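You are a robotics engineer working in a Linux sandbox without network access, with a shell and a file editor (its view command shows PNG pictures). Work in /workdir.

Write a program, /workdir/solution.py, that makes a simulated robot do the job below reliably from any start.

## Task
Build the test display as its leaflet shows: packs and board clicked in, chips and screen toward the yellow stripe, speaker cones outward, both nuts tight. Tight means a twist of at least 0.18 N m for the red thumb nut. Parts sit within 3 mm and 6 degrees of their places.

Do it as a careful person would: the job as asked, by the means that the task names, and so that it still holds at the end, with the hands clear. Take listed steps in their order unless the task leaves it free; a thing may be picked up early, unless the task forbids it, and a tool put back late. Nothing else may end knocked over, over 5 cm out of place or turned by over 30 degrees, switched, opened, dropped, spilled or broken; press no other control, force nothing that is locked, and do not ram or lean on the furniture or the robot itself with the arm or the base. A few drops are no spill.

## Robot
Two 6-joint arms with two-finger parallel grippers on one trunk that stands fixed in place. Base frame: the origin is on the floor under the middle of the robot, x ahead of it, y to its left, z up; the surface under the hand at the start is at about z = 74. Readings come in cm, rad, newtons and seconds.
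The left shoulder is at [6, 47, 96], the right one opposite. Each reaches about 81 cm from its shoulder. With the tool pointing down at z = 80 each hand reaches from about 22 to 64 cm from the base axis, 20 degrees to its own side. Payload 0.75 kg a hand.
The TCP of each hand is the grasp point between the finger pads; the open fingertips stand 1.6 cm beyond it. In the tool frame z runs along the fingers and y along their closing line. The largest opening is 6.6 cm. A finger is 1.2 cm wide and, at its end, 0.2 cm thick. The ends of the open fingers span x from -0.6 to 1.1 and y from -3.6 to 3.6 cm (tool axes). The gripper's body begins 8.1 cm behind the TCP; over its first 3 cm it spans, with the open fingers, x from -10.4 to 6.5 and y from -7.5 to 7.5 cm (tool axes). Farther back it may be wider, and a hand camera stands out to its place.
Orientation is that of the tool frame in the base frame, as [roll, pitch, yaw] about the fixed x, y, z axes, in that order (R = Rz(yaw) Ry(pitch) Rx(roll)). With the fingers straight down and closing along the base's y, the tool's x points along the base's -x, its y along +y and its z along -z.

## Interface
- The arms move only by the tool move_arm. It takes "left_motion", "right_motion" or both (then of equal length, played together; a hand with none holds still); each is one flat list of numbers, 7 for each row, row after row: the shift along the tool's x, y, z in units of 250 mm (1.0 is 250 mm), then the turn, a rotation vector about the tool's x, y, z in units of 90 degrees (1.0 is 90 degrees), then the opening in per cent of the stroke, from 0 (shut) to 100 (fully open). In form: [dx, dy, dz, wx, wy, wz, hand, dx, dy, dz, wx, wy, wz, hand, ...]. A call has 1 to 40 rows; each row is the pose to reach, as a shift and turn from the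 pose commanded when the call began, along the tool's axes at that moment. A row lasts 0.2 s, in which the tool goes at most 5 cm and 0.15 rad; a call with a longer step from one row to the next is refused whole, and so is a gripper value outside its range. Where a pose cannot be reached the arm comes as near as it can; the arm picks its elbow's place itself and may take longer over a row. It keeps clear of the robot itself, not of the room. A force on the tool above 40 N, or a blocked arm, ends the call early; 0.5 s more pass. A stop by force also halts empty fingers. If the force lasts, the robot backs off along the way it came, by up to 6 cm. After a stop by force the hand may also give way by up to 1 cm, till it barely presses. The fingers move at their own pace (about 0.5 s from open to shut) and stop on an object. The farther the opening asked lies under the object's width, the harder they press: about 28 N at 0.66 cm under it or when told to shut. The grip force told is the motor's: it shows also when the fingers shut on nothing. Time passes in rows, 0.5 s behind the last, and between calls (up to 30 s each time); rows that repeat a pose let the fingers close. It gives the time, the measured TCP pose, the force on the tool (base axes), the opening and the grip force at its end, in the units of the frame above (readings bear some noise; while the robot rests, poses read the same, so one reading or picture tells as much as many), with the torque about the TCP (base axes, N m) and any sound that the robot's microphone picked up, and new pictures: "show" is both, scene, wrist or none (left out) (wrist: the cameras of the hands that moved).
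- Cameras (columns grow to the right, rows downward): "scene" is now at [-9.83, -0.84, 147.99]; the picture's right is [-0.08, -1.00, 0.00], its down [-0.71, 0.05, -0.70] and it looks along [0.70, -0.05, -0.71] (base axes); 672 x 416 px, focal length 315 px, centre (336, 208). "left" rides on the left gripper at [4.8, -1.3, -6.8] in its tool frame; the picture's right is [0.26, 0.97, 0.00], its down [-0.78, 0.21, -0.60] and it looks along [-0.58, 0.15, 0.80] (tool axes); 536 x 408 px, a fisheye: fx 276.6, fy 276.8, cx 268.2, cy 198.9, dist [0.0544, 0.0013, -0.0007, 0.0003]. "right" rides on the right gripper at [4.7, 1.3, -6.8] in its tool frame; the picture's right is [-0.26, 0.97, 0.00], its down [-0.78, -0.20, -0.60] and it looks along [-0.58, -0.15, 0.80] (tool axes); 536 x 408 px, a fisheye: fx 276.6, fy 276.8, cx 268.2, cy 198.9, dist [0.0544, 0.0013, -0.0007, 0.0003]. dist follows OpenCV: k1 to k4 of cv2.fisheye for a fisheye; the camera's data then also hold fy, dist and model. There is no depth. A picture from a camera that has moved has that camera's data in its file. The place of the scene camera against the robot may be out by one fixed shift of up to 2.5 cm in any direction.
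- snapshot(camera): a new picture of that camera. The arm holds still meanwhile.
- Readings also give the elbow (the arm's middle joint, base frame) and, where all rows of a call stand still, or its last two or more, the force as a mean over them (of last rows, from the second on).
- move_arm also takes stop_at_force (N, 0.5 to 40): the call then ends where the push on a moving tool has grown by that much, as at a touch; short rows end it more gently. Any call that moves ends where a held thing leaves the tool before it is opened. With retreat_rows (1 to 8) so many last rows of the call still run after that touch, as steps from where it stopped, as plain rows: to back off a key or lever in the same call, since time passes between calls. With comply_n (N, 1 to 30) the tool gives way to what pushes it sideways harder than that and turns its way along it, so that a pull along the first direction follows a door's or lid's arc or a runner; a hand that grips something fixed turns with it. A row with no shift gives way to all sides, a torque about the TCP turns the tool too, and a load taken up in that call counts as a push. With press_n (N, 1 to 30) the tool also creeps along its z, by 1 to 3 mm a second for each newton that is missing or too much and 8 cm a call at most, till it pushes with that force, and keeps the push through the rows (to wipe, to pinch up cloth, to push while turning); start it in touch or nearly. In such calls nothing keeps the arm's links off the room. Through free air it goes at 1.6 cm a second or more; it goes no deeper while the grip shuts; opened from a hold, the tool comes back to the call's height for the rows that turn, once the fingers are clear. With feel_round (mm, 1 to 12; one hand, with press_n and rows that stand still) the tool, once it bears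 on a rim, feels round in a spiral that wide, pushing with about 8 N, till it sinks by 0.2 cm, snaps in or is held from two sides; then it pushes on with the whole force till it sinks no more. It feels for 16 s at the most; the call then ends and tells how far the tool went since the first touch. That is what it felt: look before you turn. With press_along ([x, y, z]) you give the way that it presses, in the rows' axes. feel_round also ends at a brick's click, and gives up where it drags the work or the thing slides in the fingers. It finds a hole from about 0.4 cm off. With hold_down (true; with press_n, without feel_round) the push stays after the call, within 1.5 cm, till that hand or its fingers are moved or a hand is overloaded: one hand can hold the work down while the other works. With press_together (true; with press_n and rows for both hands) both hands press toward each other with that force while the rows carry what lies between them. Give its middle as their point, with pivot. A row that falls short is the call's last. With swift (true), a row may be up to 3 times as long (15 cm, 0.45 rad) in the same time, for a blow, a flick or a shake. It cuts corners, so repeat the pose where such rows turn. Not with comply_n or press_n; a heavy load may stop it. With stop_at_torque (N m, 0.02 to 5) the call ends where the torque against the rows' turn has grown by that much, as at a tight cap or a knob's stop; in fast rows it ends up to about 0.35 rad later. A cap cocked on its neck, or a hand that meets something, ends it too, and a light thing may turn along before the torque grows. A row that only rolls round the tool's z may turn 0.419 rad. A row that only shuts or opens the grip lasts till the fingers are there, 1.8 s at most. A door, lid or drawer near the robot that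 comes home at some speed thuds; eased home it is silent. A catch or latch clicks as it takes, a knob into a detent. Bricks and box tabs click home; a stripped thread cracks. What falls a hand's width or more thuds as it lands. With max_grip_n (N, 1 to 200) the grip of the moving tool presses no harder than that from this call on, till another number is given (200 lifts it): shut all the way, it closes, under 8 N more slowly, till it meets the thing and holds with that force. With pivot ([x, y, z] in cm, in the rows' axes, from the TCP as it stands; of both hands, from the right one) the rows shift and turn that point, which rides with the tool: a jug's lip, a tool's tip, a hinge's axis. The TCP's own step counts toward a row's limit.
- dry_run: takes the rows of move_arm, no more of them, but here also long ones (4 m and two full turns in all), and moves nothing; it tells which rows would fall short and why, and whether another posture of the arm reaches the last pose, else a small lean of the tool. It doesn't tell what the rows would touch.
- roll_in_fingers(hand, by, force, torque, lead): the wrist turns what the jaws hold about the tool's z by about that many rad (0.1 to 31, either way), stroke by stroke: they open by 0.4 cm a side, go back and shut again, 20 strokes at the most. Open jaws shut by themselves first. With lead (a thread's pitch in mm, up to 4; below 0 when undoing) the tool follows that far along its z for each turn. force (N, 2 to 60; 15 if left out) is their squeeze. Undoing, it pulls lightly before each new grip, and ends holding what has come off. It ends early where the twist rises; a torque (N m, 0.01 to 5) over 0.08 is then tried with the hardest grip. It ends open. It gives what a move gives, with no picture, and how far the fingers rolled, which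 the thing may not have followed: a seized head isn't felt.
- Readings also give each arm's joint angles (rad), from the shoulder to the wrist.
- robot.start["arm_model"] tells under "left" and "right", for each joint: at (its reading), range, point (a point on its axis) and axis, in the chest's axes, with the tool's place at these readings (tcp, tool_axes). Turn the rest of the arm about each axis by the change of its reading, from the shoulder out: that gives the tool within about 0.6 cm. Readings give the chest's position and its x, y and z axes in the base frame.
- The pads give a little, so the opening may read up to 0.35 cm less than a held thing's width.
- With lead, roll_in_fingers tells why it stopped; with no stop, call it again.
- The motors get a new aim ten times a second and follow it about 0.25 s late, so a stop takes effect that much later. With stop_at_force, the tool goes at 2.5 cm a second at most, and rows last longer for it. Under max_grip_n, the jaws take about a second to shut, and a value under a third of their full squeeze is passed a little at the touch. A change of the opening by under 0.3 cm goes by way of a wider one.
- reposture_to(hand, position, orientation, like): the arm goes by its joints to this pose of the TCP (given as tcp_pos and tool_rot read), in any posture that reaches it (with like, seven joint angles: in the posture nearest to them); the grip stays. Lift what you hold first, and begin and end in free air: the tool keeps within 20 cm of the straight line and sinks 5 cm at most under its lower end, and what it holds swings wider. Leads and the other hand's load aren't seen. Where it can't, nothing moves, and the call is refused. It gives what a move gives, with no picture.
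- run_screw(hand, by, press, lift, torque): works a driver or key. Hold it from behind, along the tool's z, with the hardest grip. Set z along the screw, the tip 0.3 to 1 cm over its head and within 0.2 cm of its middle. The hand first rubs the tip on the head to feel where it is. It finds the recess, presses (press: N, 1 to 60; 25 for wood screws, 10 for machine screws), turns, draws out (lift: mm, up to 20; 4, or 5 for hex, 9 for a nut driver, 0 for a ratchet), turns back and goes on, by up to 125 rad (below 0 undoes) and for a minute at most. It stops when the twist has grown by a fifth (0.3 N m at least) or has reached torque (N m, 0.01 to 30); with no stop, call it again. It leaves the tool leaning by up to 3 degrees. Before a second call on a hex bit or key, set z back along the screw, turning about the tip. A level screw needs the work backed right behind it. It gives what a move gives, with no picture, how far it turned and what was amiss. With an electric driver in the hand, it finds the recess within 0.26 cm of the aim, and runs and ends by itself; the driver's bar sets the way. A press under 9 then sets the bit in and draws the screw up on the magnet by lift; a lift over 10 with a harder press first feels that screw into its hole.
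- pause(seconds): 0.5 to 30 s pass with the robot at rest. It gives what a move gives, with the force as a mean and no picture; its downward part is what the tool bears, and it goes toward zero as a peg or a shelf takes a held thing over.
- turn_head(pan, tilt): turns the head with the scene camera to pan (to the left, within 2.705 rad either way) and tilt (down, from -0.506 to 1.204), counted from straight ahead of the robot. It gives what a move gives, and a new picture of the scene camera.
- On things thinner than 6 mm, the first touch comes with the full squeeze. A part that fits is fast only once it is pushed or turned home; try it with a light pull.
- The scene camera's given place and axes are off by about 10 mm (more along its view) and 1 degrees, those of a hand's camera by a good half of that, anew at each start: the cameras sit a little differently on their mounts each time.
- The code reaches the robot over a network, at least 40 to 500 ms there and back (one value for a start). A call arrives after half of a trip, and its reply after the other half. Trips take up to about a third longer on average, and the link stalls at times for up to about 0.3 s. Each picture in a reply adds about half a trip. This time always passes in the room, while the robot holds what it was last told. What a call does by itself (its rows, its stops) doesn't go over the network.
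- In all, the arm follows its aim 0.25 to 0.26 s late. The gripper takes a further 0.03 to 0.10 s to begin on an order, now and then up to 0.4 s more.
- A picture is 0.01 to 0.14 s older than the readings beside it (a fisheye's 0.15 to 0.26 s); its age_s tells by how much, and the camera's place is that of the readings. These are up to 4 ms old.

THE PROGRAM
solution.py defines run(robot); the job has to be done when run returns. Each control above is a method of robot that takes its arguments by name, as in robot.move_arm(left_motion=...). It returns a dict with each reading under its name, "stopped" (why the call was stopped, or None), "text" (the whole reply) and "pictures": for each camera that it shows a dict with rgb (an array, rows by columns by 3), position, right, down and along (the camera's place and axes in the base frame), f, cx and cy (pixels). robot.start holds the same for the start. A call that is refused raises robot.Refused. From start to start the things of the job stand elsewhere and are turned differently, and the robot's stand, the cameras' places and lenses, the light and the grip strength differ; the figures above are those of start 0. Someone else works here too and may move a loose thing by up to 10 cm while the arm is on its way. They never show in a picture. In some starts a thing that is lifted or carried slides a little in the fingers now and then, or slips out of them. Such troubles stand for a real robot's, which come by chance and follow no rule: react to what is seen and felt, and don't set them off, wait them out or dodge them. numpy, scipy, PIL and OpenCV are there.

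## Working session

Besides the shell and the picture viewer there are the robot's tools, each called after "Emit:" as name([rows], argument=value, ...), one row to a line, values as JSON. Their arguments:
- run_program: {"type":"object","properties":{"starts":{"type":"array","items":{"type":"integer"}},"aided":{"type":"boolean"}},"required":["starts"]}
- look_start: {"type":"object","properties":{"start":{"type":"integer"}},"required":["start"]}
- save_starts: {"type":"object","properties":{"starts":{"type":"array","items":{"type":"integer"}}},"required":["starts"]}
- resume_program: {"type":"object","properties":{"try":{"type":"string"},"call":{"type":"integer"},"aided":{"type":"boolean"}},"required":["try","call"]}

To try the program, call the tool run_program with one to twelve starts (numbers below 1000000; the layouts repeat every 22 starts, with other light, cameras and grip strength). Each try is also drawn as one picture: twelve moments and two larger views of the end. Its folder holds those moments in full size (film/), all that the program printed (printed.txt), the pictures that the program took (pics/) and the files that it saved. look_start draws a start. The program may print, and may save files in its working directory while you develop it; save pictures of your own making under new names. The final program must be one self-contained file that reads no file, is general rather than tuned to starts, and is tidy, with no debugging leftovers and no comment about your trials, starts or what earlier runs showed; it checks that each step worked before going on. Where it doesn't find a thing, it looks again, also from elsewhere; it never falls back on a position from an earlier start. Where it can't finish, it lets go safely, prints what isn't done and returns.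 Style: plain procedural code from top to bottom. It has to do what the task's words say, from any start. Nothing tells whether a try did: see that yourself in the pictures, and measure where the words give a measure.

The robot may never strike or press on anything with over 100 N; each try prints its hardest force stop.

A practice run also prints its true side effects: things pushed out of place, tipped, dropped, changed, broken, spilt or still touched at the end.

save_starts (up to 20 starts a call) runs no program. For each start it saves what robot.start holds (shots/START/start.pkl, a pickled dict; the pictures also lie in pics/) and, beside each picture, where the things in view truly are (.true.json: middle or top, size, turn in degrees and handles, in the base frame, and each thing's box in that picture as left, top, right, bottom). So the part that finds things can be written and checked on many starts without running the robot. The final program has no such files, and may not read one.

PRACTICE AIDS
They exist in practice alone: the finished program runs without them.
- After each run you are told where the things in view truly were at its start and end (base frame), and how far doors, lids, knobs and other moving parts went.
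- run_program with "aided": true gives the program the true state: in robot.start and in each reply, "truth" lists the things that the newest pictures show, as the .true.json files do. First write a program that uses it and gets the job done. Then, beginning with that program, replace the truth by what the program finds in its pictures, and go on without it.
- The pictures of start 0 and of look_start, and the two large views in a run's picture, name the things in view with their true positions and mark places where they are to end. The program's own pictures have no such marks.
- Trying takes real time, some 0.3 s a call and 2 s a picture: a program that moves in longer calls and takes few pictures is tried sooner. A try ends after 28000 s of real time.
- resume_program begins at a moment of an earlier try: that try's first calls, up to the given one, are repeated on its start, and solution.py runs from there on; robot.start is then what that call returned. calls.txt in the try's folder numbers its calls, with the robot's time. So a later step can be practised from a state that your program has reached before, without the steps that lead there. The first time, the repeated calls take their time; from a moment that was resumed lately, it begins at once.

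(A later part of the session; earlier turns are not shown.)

View /workdir/runs/016_start33/film.png

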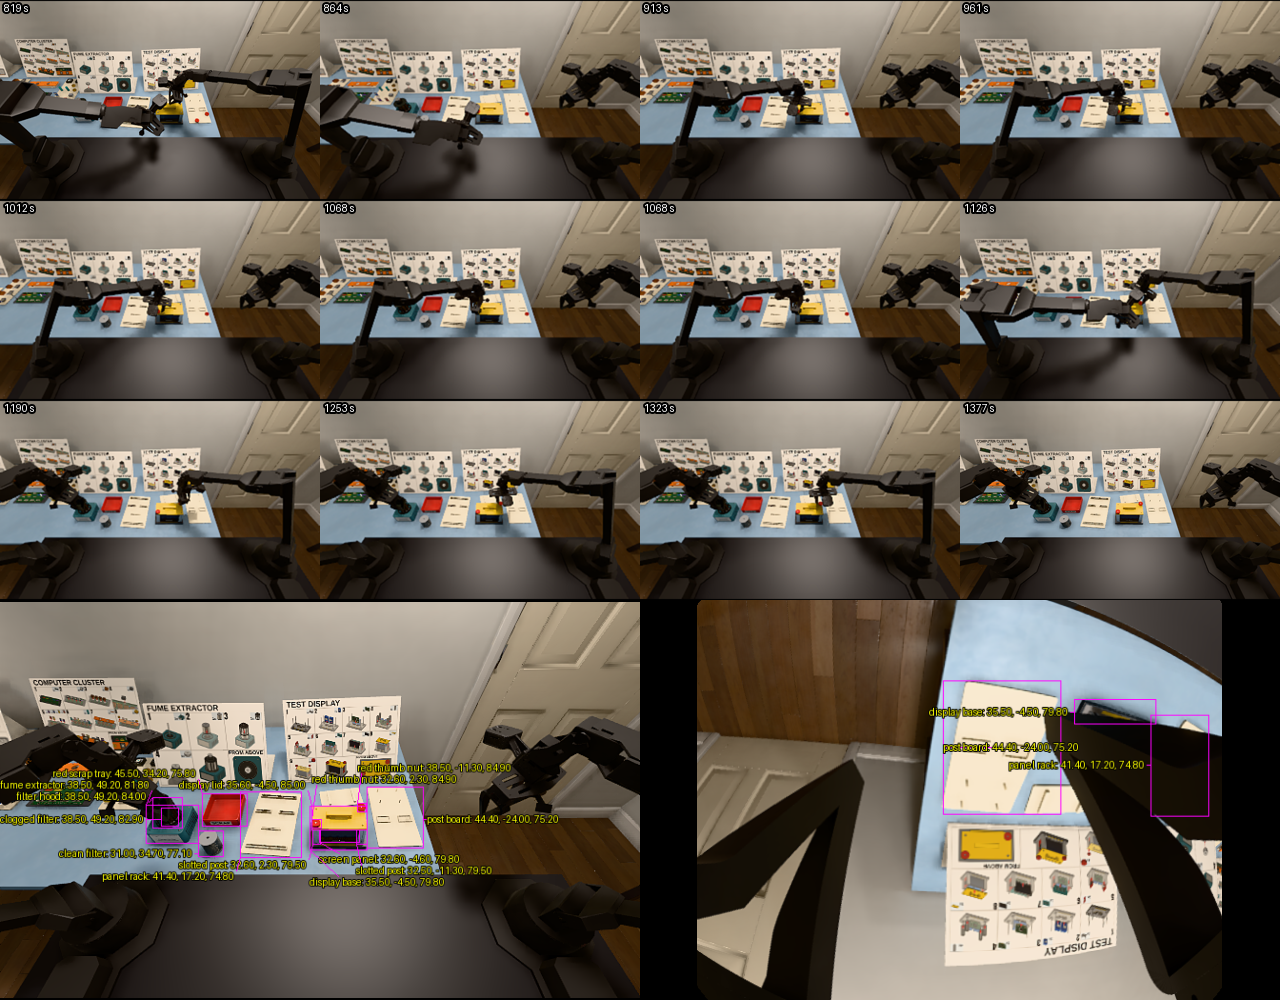

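```bash
cd /workdir && wc -l src/*.py dev/exp5.py && cat dev/exp5.py
```

```text
   131 src/a_geom.py
   121 src/b_solid.py
   126 src/c_parts.py
   255 src/d_vision.py
   124 src/e_calib.py
    55 src/f_room.py
   150 src/g_motion.py
   213 src/h_plan.py
   134 src/i_look.py
   225 src/j_find.py
   273 src/k_skills.py
    92 src/l_nuts.py
    98 src/m_job.py
    10 dev/exp5.py
  2007 total
RESUME=None; UNTIL=14; _run=run
def run(robot):
    robot=_wrap(robot); del SEATS[UNTIL:]
    try:
        if RESUME:
            job=restore(RESUME,robot); job.__dict__.setdefault('done',list(job.seated)); build(job); wind_up(job)
        else: _run(robot)
    except Exception:
        import traceback; trace(traceback.format_exc()); print(traceback.format_exc()[-600:])
    print(DEV.calls, round(DEV.clock))
```

```bash
cd /workdir && cat src/m_job.py src/l_nuts.py
```

```text
# ----------------------------------------------------------------------------------------------
# The job
# ----------------------------------------------------------------------------------------------
def carry_out(job, move):
    """Takes a part and puts it in a seat or on a station; tells whether it is seen to sit there."""
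    arm, part, place = move.arm, move.part, move.goal.place
    take(job, move)
    if move.goal.seat:
        put_in(job, move)
    else:
        require(set_down(job, arm, place), f"the {part.name} does not stand")
    let_go(job, arm, move.grip.width)
    part.home = job.base if move.goal.seat else None
    return sits_right(job, arm, part, place) or (move.goal.seat and part.name in CLICKING and has_clicked(job))


def put_away(job, move):
    """After trouble: leaves what the hand still holds in a safe place, and gets the hand clear."""
    arm, part, kind = move.arm, move.part, KINDS[move.part.name]
    holds = arm.held and arm.width > max(move.grip.width - 0.5, 0.02)
    if not holds:
        arm.held = None
        set_fingers(job, arm, move.grip.width + 0.9)
    glide(job, arm, shift(z=max(TABLE_TOP + ROD_TOP + 1 - (part.T[2, 3] if holds else tool_of(arm)[2, 3] - 2), 1.5)) @ tool_of(arm), step=0.6)
    if holds:
        stop = refuge(job, move)
        if stop is move.start and move.home and kind.foot is not None:
            seat, corner = stop.place @ shift(z=(0.8 - kind.drop) * (move.home is not job.base)), corner_for(job, arm, stop)
            bring(job, arm, seat @ hover_pose(kind, corner))
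            enter_by_corner(job, arm, seat, corner)
        else:
            set_down(job, arm, stop.place)
        let_go(job, arm, move.grip.width)
        part.T, part.home = job.base.T @ stop.place, move.home if stop is move.start else None
    job.part = None


def fill_seat(job, label, name, point, yaw):
    """Tells whether the part got into its seat."""
    for attempt in range(9):
        if name in TINTS and sum(t.name == name for t in job.things) < 2:
            find_loose(job, [name], job.base.T[:3, 3])
        move = next_move(job, label, name, point, yaw)
        if not move:
            return False
        trace("MOVE", label, move.part.name, move.arm.name, move.grip.tilt, move.last)
        try:
            if carry_out(job, move) and move.last:
                job.seated[label] = move.part
                return True
        except RuntimeError as trouble:
            print(f"{label}: {trouble}")
            trace("TROUBLE", trouble)
            put_away(job, move)
            find_again(job, move.part)
    return False


def tighten(job, label):
    """Tells whether the nut got tight."""
    for attempt in range(3):
        try:
            if screw_down(job, job.seated[label]):
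                return True
        except RuntimeError as trouble:
            print(f"{label}: {trouble}")
            trace("TROUBLE", trouble)
            find_again(job, job.base)
    return False


def build(job):
    for label, name, point, yaw in SEATS:
        if label not in job.seated and not fill_seat(job, label, name, point, yaw):
            return
        if label not in job.done and (name != "nut" or tighten(job, label)):
            job.done.append(label)
        checkpoint(job, label)


def run(robot):
    job = make_job(robot)
    try:
        require(survey(job), "the kit was not found")
        checkpoint(job, "surveyed")
        build(job)
    except (RuntimeError, robot.Refused) as trouble:
        print(f"Giving up: {trouble}")
    wind_up(job)


def wind_up(job):
    for arm in job.arms.values():
        park(job, arm)
    missing = [label for label, *_ in SEATS if label not in job.done]
    print("Not done: " + ", ".join(missing) if missing else "The display is built.")


# ----------------------------------------------------------------------------------------------
# Screwing a nut down
# ----------------------------------------------------------------------------------------------
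TIGHT = 0.38  # N m as read: twice what is asked, as the wrist's friction is in the reading
NOTCH = 0.065  # rad from one pose of a stroke to the next


def stroke_for(job, arm, nut):
    """The tool's poses in the nut's frame along the longest clockwise stroke; the tool leans if the arm is too short."""
    def is_easy(grip):
        hand = hand_thing(arm, shift(z=-THREAD) @ nut.T @ grip, 3.6)
        return strain(arm, nut.T @ grip) < np.inf and room_for(job, hand, [nut], 0.5) > 0.05

    ahead = np.arctan2(*apply(inv(nut.T), SHOULDER[arm.name])[1::-1]) + np.pi
    best = []
    for tilt in (0, 9, 16, 23):
        halves = [list(itertools.takewhile(is_easy, (grip_at("nut", (ahead + way * (k + 0.5) * NOTCH) / DEG, tilt) for k in range(38))))
                  for way in (1, -1)]
        best = max(best, halves[0][::-1] + halves[1], key=len)
        if len(best) * NOTCH > 1.8:
            break
    return best


def swing(job, arm, nut, grips, press=0.0, **options):
    joints = [joints_for(arm, nut.T @ grip) for grip in grips]
    return follow(job, arm, joints, [load_for(arm, q, middle(nut), -EZ * press) for q in joints], hold=1, **options)


def twist_home(job, arm, nut, grips):
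    """Turns on notch by notch; tells whether the twist got high enough, or stayed high as the fingers slid."""
    firm = 0
    for index, grip in enumerate(grips):
        reply = swing(job, arm, nut, [grip], 1.0)
        twist = -read_pose(reply, arm.name)[:3, 2] @ reply[arm.name + "_torque"]
        trace("twist", index, twist, arm.width)
        firm += twist > 0.7 * TIGHT
        if twist > TIGHT or firm > 5:
            return True
        if index > 9 and not firm:
            break
    return False


def turn_nut(job, arm, nut, grips):
    """Runs the nut down with a light grip till it is snug, then tightens it with the full one; tells whether it is tight."""
    turned, snug, floor = 0.0, False, job.base.T[2, 3] + NUT_LEVEL
    while turned < 1.6 * THREAD / PITCH * 2 * np.pi:
        loosen(job, PART, freedom([0.04, 0.04, 0.01], 0))
        measure(job, take_view(job, arm), nut)
        require(settle(job, arm, nut.T @ grips[0], tolerance=0.12), "the hand does not get round the nut")
        set_fingers(job, arm, 0, 5, max_grip_n=200 if snug else 15)
        require(abs(arm.width - 2.45) < 0.3, "the grip on the nut is amiss")
        if not snug:
            snug = bool(swing(job, arm, nut, grips[2::2], 1.5, stop_at_torque=0.12)["stopped"])
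        elif twist_home(job, arm, nut, grips[1:]):
            return True
        else:
            snug = False
        reached = int(np.argmin([norm(gap(tool_of(arm), nut.T @ grip)[3:]) for grip in grips]))
        turned += max(reached * NOTCH, 0.5)
        nut.T[2, 3] = max(nut.T[2, 3] - reached * NOTCH / (2 * np.pi) * PITCH, floor)
        trace("stroke", turned, snug, apply(inv(job.base.T), nut.T[:3, 3]), arm.width)
        set_fingers(job, arm, 3.6)
        swing(job, arm, nut, grips[:reached + 1:2][::-1])
    return False


def screw_down(job, nut):
    """Tightens a nut that sits on its rod; tells whether it is then tight and seen down on the lid."""
    place = pose(np.r_[apply(inv(job.base.T), nut.T[:3, 3])[:2], NUT_LEVEL])
    strokes = [(arm, stroke_for(job, arm, nut)) for arm in job.arms.values()]
    arm, grips = max(strokes, key=lambda s: len(s[1]) - (s[1] and strain(s[0], nut.T @ s[1][0]) or 0))
    trace("SCREW", arm.name, len(grips), lean(grips[0] @ pose(R=DOWN)) / DEG)
    require(len(grips) > 8, "no hand can turn the nut")
    park(job, other_arm(job, arm))
    try:
        travel(job, arm, shift(z=3.5) @ nut.T @ grips[0], 100)
        attend(job, nut, freedom([0.15, 0.15, 0.03], 0.1))
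        require(measure(job, take_view(job, arm), nut), "the nut is not where it was")
        arm.opening = 3.8 / 0.066
        glide(job, arm, shift(z=1.8) @ nut.T @ grips[0], step=0.6, hold=1)
        require(settle(job, arm, shift(z=1.8) @ nut.T @ grips[0], tolerance=0.15, height=0.4), "the hand does not get over the nut")
        glide(job, arm, nut.T @ grips[0], step=0.6)
        tight = turn_nut(job, arm, nut, grips)
    finally:
        job.part = None
        set_fingers(job, arm, 3.8, max_grip_n=200)
        glide(job, arm, pose(way_up(tool_of(arm)) * 4.5) @ tool_of(arm), step=0.7)
    return sits_right(job, arm, nut, place) and tight
```

```bash
cd /workdir && cat src/k_skills.py src/g_motion.py
```

```text
# ----------------------------------------------------------------------------------------------
# Taking a part
# ----------------------------------------------------------------------------------------------
def doubt_grip(job, arm, slide, pivot):
    """The pads centre a part and square it; it may only have slid along them and turned between them."""
    attend(job, arm.held, freedom([slide, 0.015, slide], [0.35, pivot * (0.4 if arm.held.name == "nut" else 1), 0.25]), PAD)


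def way_up(T):
    """The direction nearest to straight up in which a tool at T can leave a part between its fingers."""
    return unit(EZ - T[2, 1] * T[:3, 1])


def spot_part(job, arm, part):
    """Measures a part from the side before it is taken; tells whether it was seen."""
    if lean(part.T) > 12 * DEG:
        ways = freedom(0.3, 5)
    else:
        ways = freedom([0.45, 0.45, 0.1], {"nut": [5, 5, 0.1], "pack": [0.7, 0.7, 5]}.get(part.name, [0.5, 2, 3]), part.T)
    for rank in range(2):
        if look_at(job, arm, part, middle(part), (45, 60), rank=rank):
            attend(job, part, ways, middle(part))
            if measure(job, take_view(job, arm), part, 0.38):
                return True
    return False


def take(job, move):
    arm, grip, part, kind = move.arm, move.grip, move.part, KINDS[move.part.name]

    def above(height):
        return pose(way_up(part.T @ grip.loose) * height) @ part.T @ grip.loose

    park(job, other_arm(job, arm))
    require(spot_part(job, arm, part), f"the {part.name} is not where it was")
    reach = apply(part.T, part.shape.outline)[:, 2].max() - apply(above(0), PAD)[2] + 1.5
    travel(job, arm, above(reach + 1.8), 100)
    loosen(job, PART, freedom([0.06, 0.06, 0.03], 0.3))
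    require(measure(job, take_view(job, arm), part, 0.3), f"the {part.name} is not where it was")
    room = room_for(job, hand_thing(arm, above(0), grip.width + 0.7), [part, part.home], 1.0)
    arm.opening = (grip.width + np.clip(0.5 + room, 0.7, 1.3)) / 0.066
    glide(job, arm, above(reach), step=0.6, hold=1)
    require(settle(job, arm, above(reach), tolerance=0.15, height=0.4), f"the hand does not get over the {part.name}")
    glide(job, arm, above(0), step=0.6)
    require(settle(job, arm, above(0), tolerance=0.12, height=0.15), f"the hand does not get round the {part.name}")
    set_fingers(job, arm, 0, 4)
    if part.name == "board" and arm.width > grip.width + 0.04:  # the fingertip is on the chip
        set_fingers(job, arm, 1.0)
        glide(job, arm, shift(z=0.25) @ tool_of(arm), step=0.1, hold=1)
        set_fingers(job, arm, 0, 4)
    slip = gap(inv(grip.loose), inv(tool_of(arm)) @ part.T)
    trace("gripped", arm.width, slip * [10, 10, 10, 57, 57, 57])
    arm.held, arm.grip, move.home, part.home = part, nudge(inv(grip.T), slip * [1, 0, 1, 0, 1, 0]), part.home, None
    require(abs(arm.width - grip.width + 0.08) < 0.35, f"the grip on the {part.name} is amiss")
    glide(job, arm, shift(z=move.start.rise + 0.3) @ tool_of(arm), step=0.6)
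    trace("lifted", arm.width)
    require(abs(arm.width - grip.width + 0.08) < 0.3, f"the {part.name} slipped out")


def bring(job, arm, place, rank=0):
    """Carries the part to a place on the base, and sets the other hand's camera to watch it there."""
    T = job.base.T @ place
    if not rank:
        travel(job, arm, shift(z=1.6) @ T @ inv(arm.grip))
    lower = [hand_thing(arm, shift(z=z) @ T @ inv(arm.grip), 6.6) for z in (4, 0, -4, -KINDS[arm.held.name].drop)]
    require(look_at(job, other_arm(job, arm), arm.held, T[:3, 3], (25, 40), lower, rank), "no place to watch from")


def check_held(job, arm, slide, pivot, over_base):
    """Measures the base and the held part with both hands' cameras; tells whether the part was seen."""
    doubt_grip(job, arm, slide, pivot)
    watched, own = take_view(job, other_arm(job, arm)), take_view(job, arm)
    based = measure(job, watched, job.base)
    place_view(job, own)
    if not (measure(job, own, job.base) | based) and over_base:
        jostle_base(job, 0.6, 3.0)
        place_view(job, watched)
        require(measure(job, watched, job.base), "the base is not where it was")
    place_view(job, watched)
    seen = measure(job, watched, arm.held, 0.38)
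    place_view(job, own)
    return (arm.held.name in ("nut", "lid") and measure(job, own, arm.held, 0.38)) or seen


def let_go(job, arm, width):
    part = arm.held
    set_fingers(job, arm, min(width + 0.7, 6.6))
    arm.held = job.part = None
    rise = apply(part.T, part.shape.outline)[:, 2].max() - apply(tool_of(arm), PAD)[2] + 4.0
    glide(job, arm, pose(way_up(tool_of(arm)) * rise) @ tool_of(arm), step=0.7)


# ----------------------------------------------------------------------------------------------
# Putting a part in
# ----------------------------------------------------------------------------------------------
def bear(job, arm, point, steps):
    """Leads the held part through steps of (pose, force at a point of it, small slide), a row for each."""
    joints, loads = [], []
    for T, force, slide in steps:
        q, at = joints_for(arm, T @ inv(arm.grip)), apply(T, point)
        joints.append(q + fine_step(arm, q, at, slide + np.zeros(3)))
        loads.append(load_for(arm, q, at, force + np.zeros(3)))
    return follow(job, arm, joints, loads, hold=1)


def shares(count):
    return np.linspace(0, 1, count + 1)[1:]


def off_seat(part, goal, point=(0, 0, 0)):
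    """How far a point of the part is from its seat, in the seat's axes."""
    return apply(inv(goal) @ part.T, point) - point


def hover(job, arm, place, point, tolerance=0.08):
    """Holds the part at a place on the base, measuring until it is known to be there."""
    def goal():
        return job.base.T @ place @ inv(arm.grip)

    slide, pivot, misses = 0.25, 3.0, 0
    glide(job, arm, goal(), step=0.5, hold=1)
    for attempt in range(5):
        settle(job, arm, goal(), apply(arm.grip, point), 0.3, 0.4)
        before = arm.grip
        if not check_held(job, arm, slide, pivot, np.all(np.abs(place[:2, 3]) < (5, 9))):
            slide, pivot, misses = 0.7, 9.0, misses + 1
            require(misses < 3, f"the {arm.held.name} is not seen in the hand")
            if misses == 2:
                bring(job, arm, place, 1)
            continue
        trace("hover", attempt, off_seat(arm.held, job.base.T @ place, point) * 10, "grip", gap(before, arm.grip) * [10, 10, 10, 57, 57, 57])
        slide, pivot = 0.1, 1.0
        if norm(off_seat(arm.held, job.base.T @ place, point)) < 0.7 and norm(gap(before, arm.grip)[3:]) < 3 * DEG:
            break
    return settle(job, arm, goal(), apply(arm.grip, point), tolerance, 0.3)


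def enter_by_corner(job, arm, seat, corner):
    """Dips the low corner of the leaning part in, draws it into the seat's corner and stands the part up there."""
    part, kind = arm.held, KINDS[arm.held.name]
    foot, inset = np.r_[kind.foot * corner, 0], np.r_[kind.inset * corner, 0]

    def at(depth, inward, leaning, twist=0.0):
        return job.base.T @ seat @ corner_pose(kind, corner, depth, inward, leaning, twist)

    if not hover(job, arm, seat @ hover_pose(kind, corner), foot):
        return False
    trace("hovering", Corner(job, arm, seat, foot, corner))
    axes = (job.base.T @ seat)[:3, :3]
    pull, slide = axes @ np.r_[kind.pull * corner, 0], axes @ inset
    bear(job, arm, foot, [(at(-0.5 + 0.75 * s, 1, 1), 0, 0) for s in shares(5)])
    trace("touched", Corner(job, arm, seat, foot, corner))
    bear(job, arm, foot, [(at(0.25 + 0.25 * s, 1, 1), pull * s, slide * min(2 * s, 1)) for s in shares(10)])
    trace("drawn", Corner(job, arm, seat, foot, corner))
    more = axes @ np.r_[kind.pull * corner * (off_seat(part, job.base.T @ seat, foot)[:2] * corner < -0.13), 0]
    if more.any():
        bear(job, arm, foot, [(at(0.5 - 0.2 * np.sin(np.pi * s), 1, 1), pull + more * np.sin(2.4 * s), slide) for s in shares(10)])
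        trace("redrawn", Corner(job, arm, seat, foot, corner))
    bear(job, arm, foot, [(at(0.5, 1 - s, 1 - s), pull * (1 - 0.3 * s) + more * 0.6 * (1 - s) - EZ * s, slide * (1 - s)) for s in shares(10)])
    trace("upright", Corner(job, arm, seat, foot, corner))
    deep = min(kind.drop, 1.2)
    bear(job, arm, foot, [(at(0.5 + (deep - 0.5) * s, 0, 0, kind.wiggle * np.sin(4 * np.pi * s)),
                           pull * 0.7 * (1 - s) - EZ * (1 + 2 * s * (deep == kind.drop)), 0) for s in shares(12)])
    trace("sunk", Corner(job, arm, seat, foot, corner))
    return off_seat(part, job.base.T @ seat)[2] < kind.drop - deep + 0.28


def enter_on_rods(job, arm, seat):
    """Lowers the part over the rods' pointed ends, trying again where it lands beside them."""
    part, kind = arm.held, KINDS[arm.held.name]
    seat = seat @ shift(z=(PLAIN_ROD_TOP - ROD_TOP) * (seat[0, 3] * seat[1, 3] > 1))

    def move_to(height, count):
        off = gap(part.T, job.base.T @ seat @ shift(z=kind.drop + height))
        step, early = (fine_step(arm, arm.q, part.T[:3, 3], off[:3] * [k, k, 1 - k], off[5] * k) for k in (0, 1))
        follow(job, arm, [arm.aim + step * s + early * min(3 * s, 1) for s in shares(count)], hold=1)

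    if not hover(job, arm, seat @ hover_pose(kind, None), np.zeros(3)):
        return False
    for peck in range(3):
        trace("hovering", off_seat(part, job.base.T @ seat) * 10 - [0, 0, kind.drop * 10], gap(job.base.T @ seat, part.T)[3:] / DEG)
        move_to(-0.8, 7)
        trace("sunk", off_seat(part, job.base.T @ seat) * 10 - [0, 0, kind.drop * 10], gap(job.base.T @ seat, part.T)[3:] / DEG)
        if off_seat(part, job.base.T @ seat)[2] < kind.drop - 0.45:
            return True
        move_to(0.6, 3)
    return False


def slide_home(job, arm, seat):
    """Lowers the part along its guides, stage by stage; tells whether it got to the bottom."""
    part, goal, stuck = arm.held, job.base.T @ seat, 0
    while stuck < 3:
        height = off_seat(part, goal)[2]
        low = max(height - 2.8, 0)
        wiggle = KINDS[part.name].wiggle * stuck
        bear(job, arm, np.zeros(3), [(goal @ pose((0, 0, height + (low - height) * s), rot(EZ * wiggle * DEG * np.sin(4 * np.pi * s))),
                                      -EZ * 2.5 * s * (low == 0), 0) for s in shares(12 if stuck else 7)])
        trace("slid", off_seat(part, goal) * 10, gap(goal, part.T)[3:] / DEG, arm.width)
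        if low == 0 and off_seat(part, goal)[2] < 0.27:
            return True
        stuck += off_seat(part, goal)[2] > low + (0.8 if low else 0)
    return off_seat(part, goal)[2] < 0.6


def has_clicked(job):
    return job.heard.count("snap") > job.heard.count("pop")


def click_home(job, arm, seat):
    """Presses ever harder till the part is heard to snap in."""
    goal, last = job.base.T @ seat, 3.0
    for force in (8.0, 13.0, 18.0, 24.0):
        bear(job, arm, np.zeros(3), [(goal, -EZ * (last + (force - last) * s), 0) for s in shares(3)])
        trace("pressed", force, off_seat(arm.held, goal) * 10, gap(goal, arm.held.T)[3:] / DEG, arm.width)
        last = force
        if has_clicked(job):
            break
    bear(job, arm, np.zeros(3), [(goal, -EZ * last * (1 - s), 0) for s in shares(3)])
    return has_clicked(job)


def put_in(job, move):
    """Seats the held part, trying again from above where it does not go in."""
    arm, kind, seat = move.arm, KINDS[move.part.name], move.goal.place
    corner = corner_for(job, arm, move.goal)
    bring(job, arm, seat @ hover_pose(kind, corner))
    for dither in (0, 0, 0.12, -0.24, 0.36, -0.48, 0.24):
        job.heard, arm.grip = "", shift(y=dither) @ arm.grip
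        done = enter_on_rods(job, arm, seat) if kind.foot is None else enter_by_corner(job, arm, seat, corner)
        if done or has_clicked(job):
            done = click_home(job, arm, seat) if move.part.name in CLICKING else slide_home(job, arm, seat @ shift(z=move.goal.short))
        jostle_base(job, 0.08, 0.5)
        trace("ATTEMPT", move.part.name, dither, done)
        if done:
            return
        glide(job, arm, shift(z=kind.drop + 1.2 - off_seat(move.part, job.base.T @ seat)[2]) @ tool_of(arm), step=0.5)
    raise RuntimeError(f"the {move.part.name} does not go in")


def set_down(job, arm, place):
    """Lowers the held part till it bears lightly on what is under it; tells whether that is at the place."""
    bring(job, arm, shift(z=1.5) @ place)
    hover(job, arm, shift(z=1.5) @ place, np.zeros(3), 0.4)
    T = job.base.T @ place
    glide(job, arm, shift(z=0.6) @ T @ inv(arm.grip), step=0.5)
    bear(job, arm, np.zeros(3), [(shift(z=0.6 - 0.6 * s) @ T, -EZ * 1.5 * s, 0) for s in shares(6)])
    trace("set down", off_seat(arm.held, T) * 10, gap(T, arm.held.T)[3:] / DEG)
    return norm(off_seat(arm.held, T)) < 0.6


def sits_right(job, arm, part, place):
    """Checks that the part that was let go is in its place, from other viewpoints too if it does not seem so."""
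    jostle_base(job, 0.08, 0.4)
    for rank in range(3):
        part.T, seen = job.base.T @ place, False
        attend(job, part, freedom([0.15, 0.15, 0.3], 1.5), middle(part))
        for camera in (other_arm(job, arm), arm)[:1 if rank else 2]:
            if rank:
                park(job, arm)
                look_at(job, camera, part, middle(part), (30, 50), rank=rank - 1)
            view = take_view(job, camera)
            measure(job, view, job.base)
            seen |= measure(job, view, part, 0.35)
        off = gap(job.base.T @ place @ pose(part.shape.middle), part.T @ pose(part.shape.middle))
        trace("RELEASED", seen, off * [10, 10, 10, 57, 57, 57], "base", job.base.T[:2, 3], heading(job.base.T) / DEG)
        job.part = None
        if seen and norm(off[:3]) < 0.27 and norm(off[3:]) < 5 * DEG:
            part.T = job.base.T @ place
            return True
    return False


# ----------------------------------------------------------------------------------------------
# Motion. Each joint trails its command by a sag and by a play that depends on its last direction
# ----------------------------------------------------------------------------------------------
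STIFFNESS = np.array([68.0, 240.0, 230.0, 23.0, 50.0, 10.0])  # N m per rad


def require(condition, trouble):
    if not condition:
        raise RuntimeError(trouble)


def order(job, name, **arguments):
    """Calls the robot and takes over its readings."""
    reply = getattr(job.robot, name)(**arguments)
    job.heard += "".join(line for line in reply["text"].splitlines() if line.startswith("heard"))
    for arm in job.arms.values():
        if arm.name + "_tcp_pos" in reply:
            note_posture(job, arm, inverse(arm.name, read_pose(reply, arm.name)))
            arm.width = reply[arm.name + "_gripper_width"]
    return reply


def trailing(q, play):
    """How far each joint rests beyond its command."""
    load = 6.35 * np.sin(q[1] + ELBOW_BEND) + 3.85 * np.sin(q[1] + q[2])
    sag = np.array([0, 2.5 * load, 7, 0, 0, 0])
    slack = np.array([0.3 * load, 4.8 + 1.12 * load, 5, 1.8, 1, 2.2])
    return (sag - slack * play) * 1e-3


def follow(job, arm, joints, loads=None, hold=0, **options):
    """Runs through the joint positions, one row each or more; gives the last reply. A stop not asked for is an error.

    With loads (joint torques, one for each position) the tool is meant to bear on something."""
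    def command(q):
        return forward(arm.name, q - trailing(q, play))[0]

    play, last = arm.play, arm.aim - arm.load / STIFFNESS
    path = [(command(arm.aim), play, arm.aim, arm.load)]
    for q, load in zip(joints, np.zeros((len(joints), 6)) if loads is None else loads):
        play, last = np.clip(play + (q - last) / 0.0012, -1, 1), q
        start, goal = path[-1][0], command(q + load / STIFFNESS)
        step = gap(start, goal)
        count = int(max(norm(step[:3]) / 4.5, norm(step[3:]) / 0.14)) + 1
        path += [(blend(start, goal, (k + 1) / count), play, q + load / STIFFNESS, load) for k in range(count)]
    path += path[-1:] * hold
    for first in range(0, len(path) - 1, 40):
        origin, rows = inv(path[first][0]), []
        for T, arm.play, arm.aim, arm.load in path[first + 1:first + 41]:
            rows += [*(origin @ T)[:3, 3] / 25, *rotvec(origin @ T) / (np.pi / 2), arm.opening]
        reply = order(job, "move_arm", **{arm.name + "_motion": [float(v) for v in rows]}, **options)
        if reply["stopped"]:
            arm.play, arm.load = np.zeros(6), np.zeros(6)
            arm.aim = arm.q + trailing(arm.q, arm.play)
            require("the torque grew" in reply["stopped"], f"the {arm.name} arm was stopped: {reply['stopped']}")
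            return reply
    if loads is None:
        arm.aim = arm.aim + (arm.q - arm.aim) * np.clip(0.55 + norm(path[-1][2] - path[0][2]) * 2, 0, 1)
    return reply


def line(arm, start, goals, step=1.5):
    """Joint positions along straight lines through the goals."""
    joints = []
    for goal in goals:
        way = gap(start, goal)
        count = int(max(norm(way[:3]) / step, norm(way[3:]) / 0.08)) + 1
        joints += [joints_for(arm, blend(start, goal, (k + 1) / count)) for k in range(count)]
        start = goal
    return joints


def glide(job, arm, *goals, step=1.5, hold=0):
    return follow(job, arm, line(arm, tool_of(arm), goals, step), hold=hold)


def levers(arm, q, point):
    """How a point that rides with the tool moves with each joint."""
    _, points, axes = forward(arm.name, q + arm.errors[:6])
    return np.vstack([np.cross(axes, point - arm.errors[6:9] - points).T, axes.T])


def load_for(arm, q, point, force):
    return levers(arm, q, point)[:3].T @ force / 100


def fine_step(arm, q, point, move, twist=0.0):
    """A small shift of a point and turn about the vertical, by the joints that have the least play."""
    ways, joints = ([0, 1, 2, 5], [0, 1, 4, 5]) if move[2] else ([0, 1, 5], [0, 4, 5])
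    step = np.zeros(6)
    step[joints] = np.linalg.solve(levers(arm, q, point)[np.ix_(ways, joints)], np.r_[move, 0, 0, twist][ways])
    return step


def settle(job, arm, goal, point=PAD, tolerance=0.1, height=0.2, tries=4):
    """Corrects the tool's place till a point of it is near its goal, sideways and in height."""
    for attempt in range(tries + 1):
        T = tool_of(arm)
        off, twist = apply(goal, point) - apply(T, point), gap(T, goal)[3:]
        size = max(norm(off[:2]) / tolerance, abs(off[2]) / height, norm(twist[:2]) / (1.0 * DEG), abs(twist[2]) / (0.5 * DEG))
        trace("settle", attempt, off * 10, twist / DEG)
        if size < 1 + 0.15 * attempt or attempt == tries:
            return size < 3
        wanted = fine_step(arm, arm.q, apply(T, point), off * [1, 1, abs(off[2]) > 0.7 * height], twist[2])
        if norm(off[:2]) > 0.4 or norm(twist[:2]) > 0.9 * DEG:
            wanted = joints_for(arm, goal) - arm.q
        follow(job, arm, [arm.aim + wanted * 0.45, arm.aim + wanted * 0.9], hold=1)


def climb(arm, q, height):
    """Joint positions that raise the tool straight up, or by the shoulder alone where the arm gets too long."""
    path, steps = [q], int(np.ceil(height / 2.5))
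    for _ in range(steps):
        higher = joints_for(arm, shift(z=height / steps) @ tool_at(arm, path[-1]))
        path.append(higher if higher[2] - ELBOW_BEND > 0.3 and higher[4] > 0.3 else path[-1] - np.eye(6)[1] * height / steps / 60)
    return path


def travel_path(job, arm, q):
    """A path by the joints, begun and ended as high up as it takes to clear the things."""
    def room(joints):
        T = tool_at(arm, joints)
        bodies = [hand_thing(arm, T, width)] + ([thing("part", arm.held.shape, T @ arm.grip)] if arm.held else [])
        return min(room_for(job, body, far=2.0, arm=arm) for body in bodies)

    width, best = max(arm.width, arm.opening * 0.066), (-np.inf, None)
    needed = min(room(arm.q), room(q), 1.8) - 0.05
    for level, least in ((0, 0), (85, 1), (89, 2), (93, 3), (97, 5), (101, 8), (106, 12)):
        up, down = (climb(arm, end, max(level - tool_at(arm, end)[2, 3], least)) for end in (arm.q, q))
        span = gap(tool_at(arm, up[-1]), tool_at(arm, down[-1]))
        share = np.linspace(0, 1, int(max(norm(span[:3]) / 3.2, np.abs(down[-1] - up[-1]).max() / 0.11)) + 4)
        across_top = [up[-1] + (down[-1] - up[-1]) * s for s in share - np.sin(2 * np.pi * share) / (2 * np.pi) * 0.6]
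        spare = min(map(room, across_top))
        best = max(best, (spare, up[1:] + across_top + down[-2::-1]), key=lambda b: b[0])
        if spare >= (1.75 if least else needed) and (least or needed > 1.2 or norm(span[:3]) < 3):
            break
    return best[1]


def travel(job, arm, goal, opening=None):
    if opening is not None:
        arm.opening = opening
    return follow(job, arm, travel_path(job, arm, joints_for(arm, goal)), hold=1)


def set_fingers(job, arm, width, rows=3, **options):
    arm.opening = float(np.clip(width / 0.066, 0, 100))
    return order(job, "move_arm", **{arm.name + "_motion": [0, 0, 0, 0, 0, 0, arm.opening] * rows}, **options)
```

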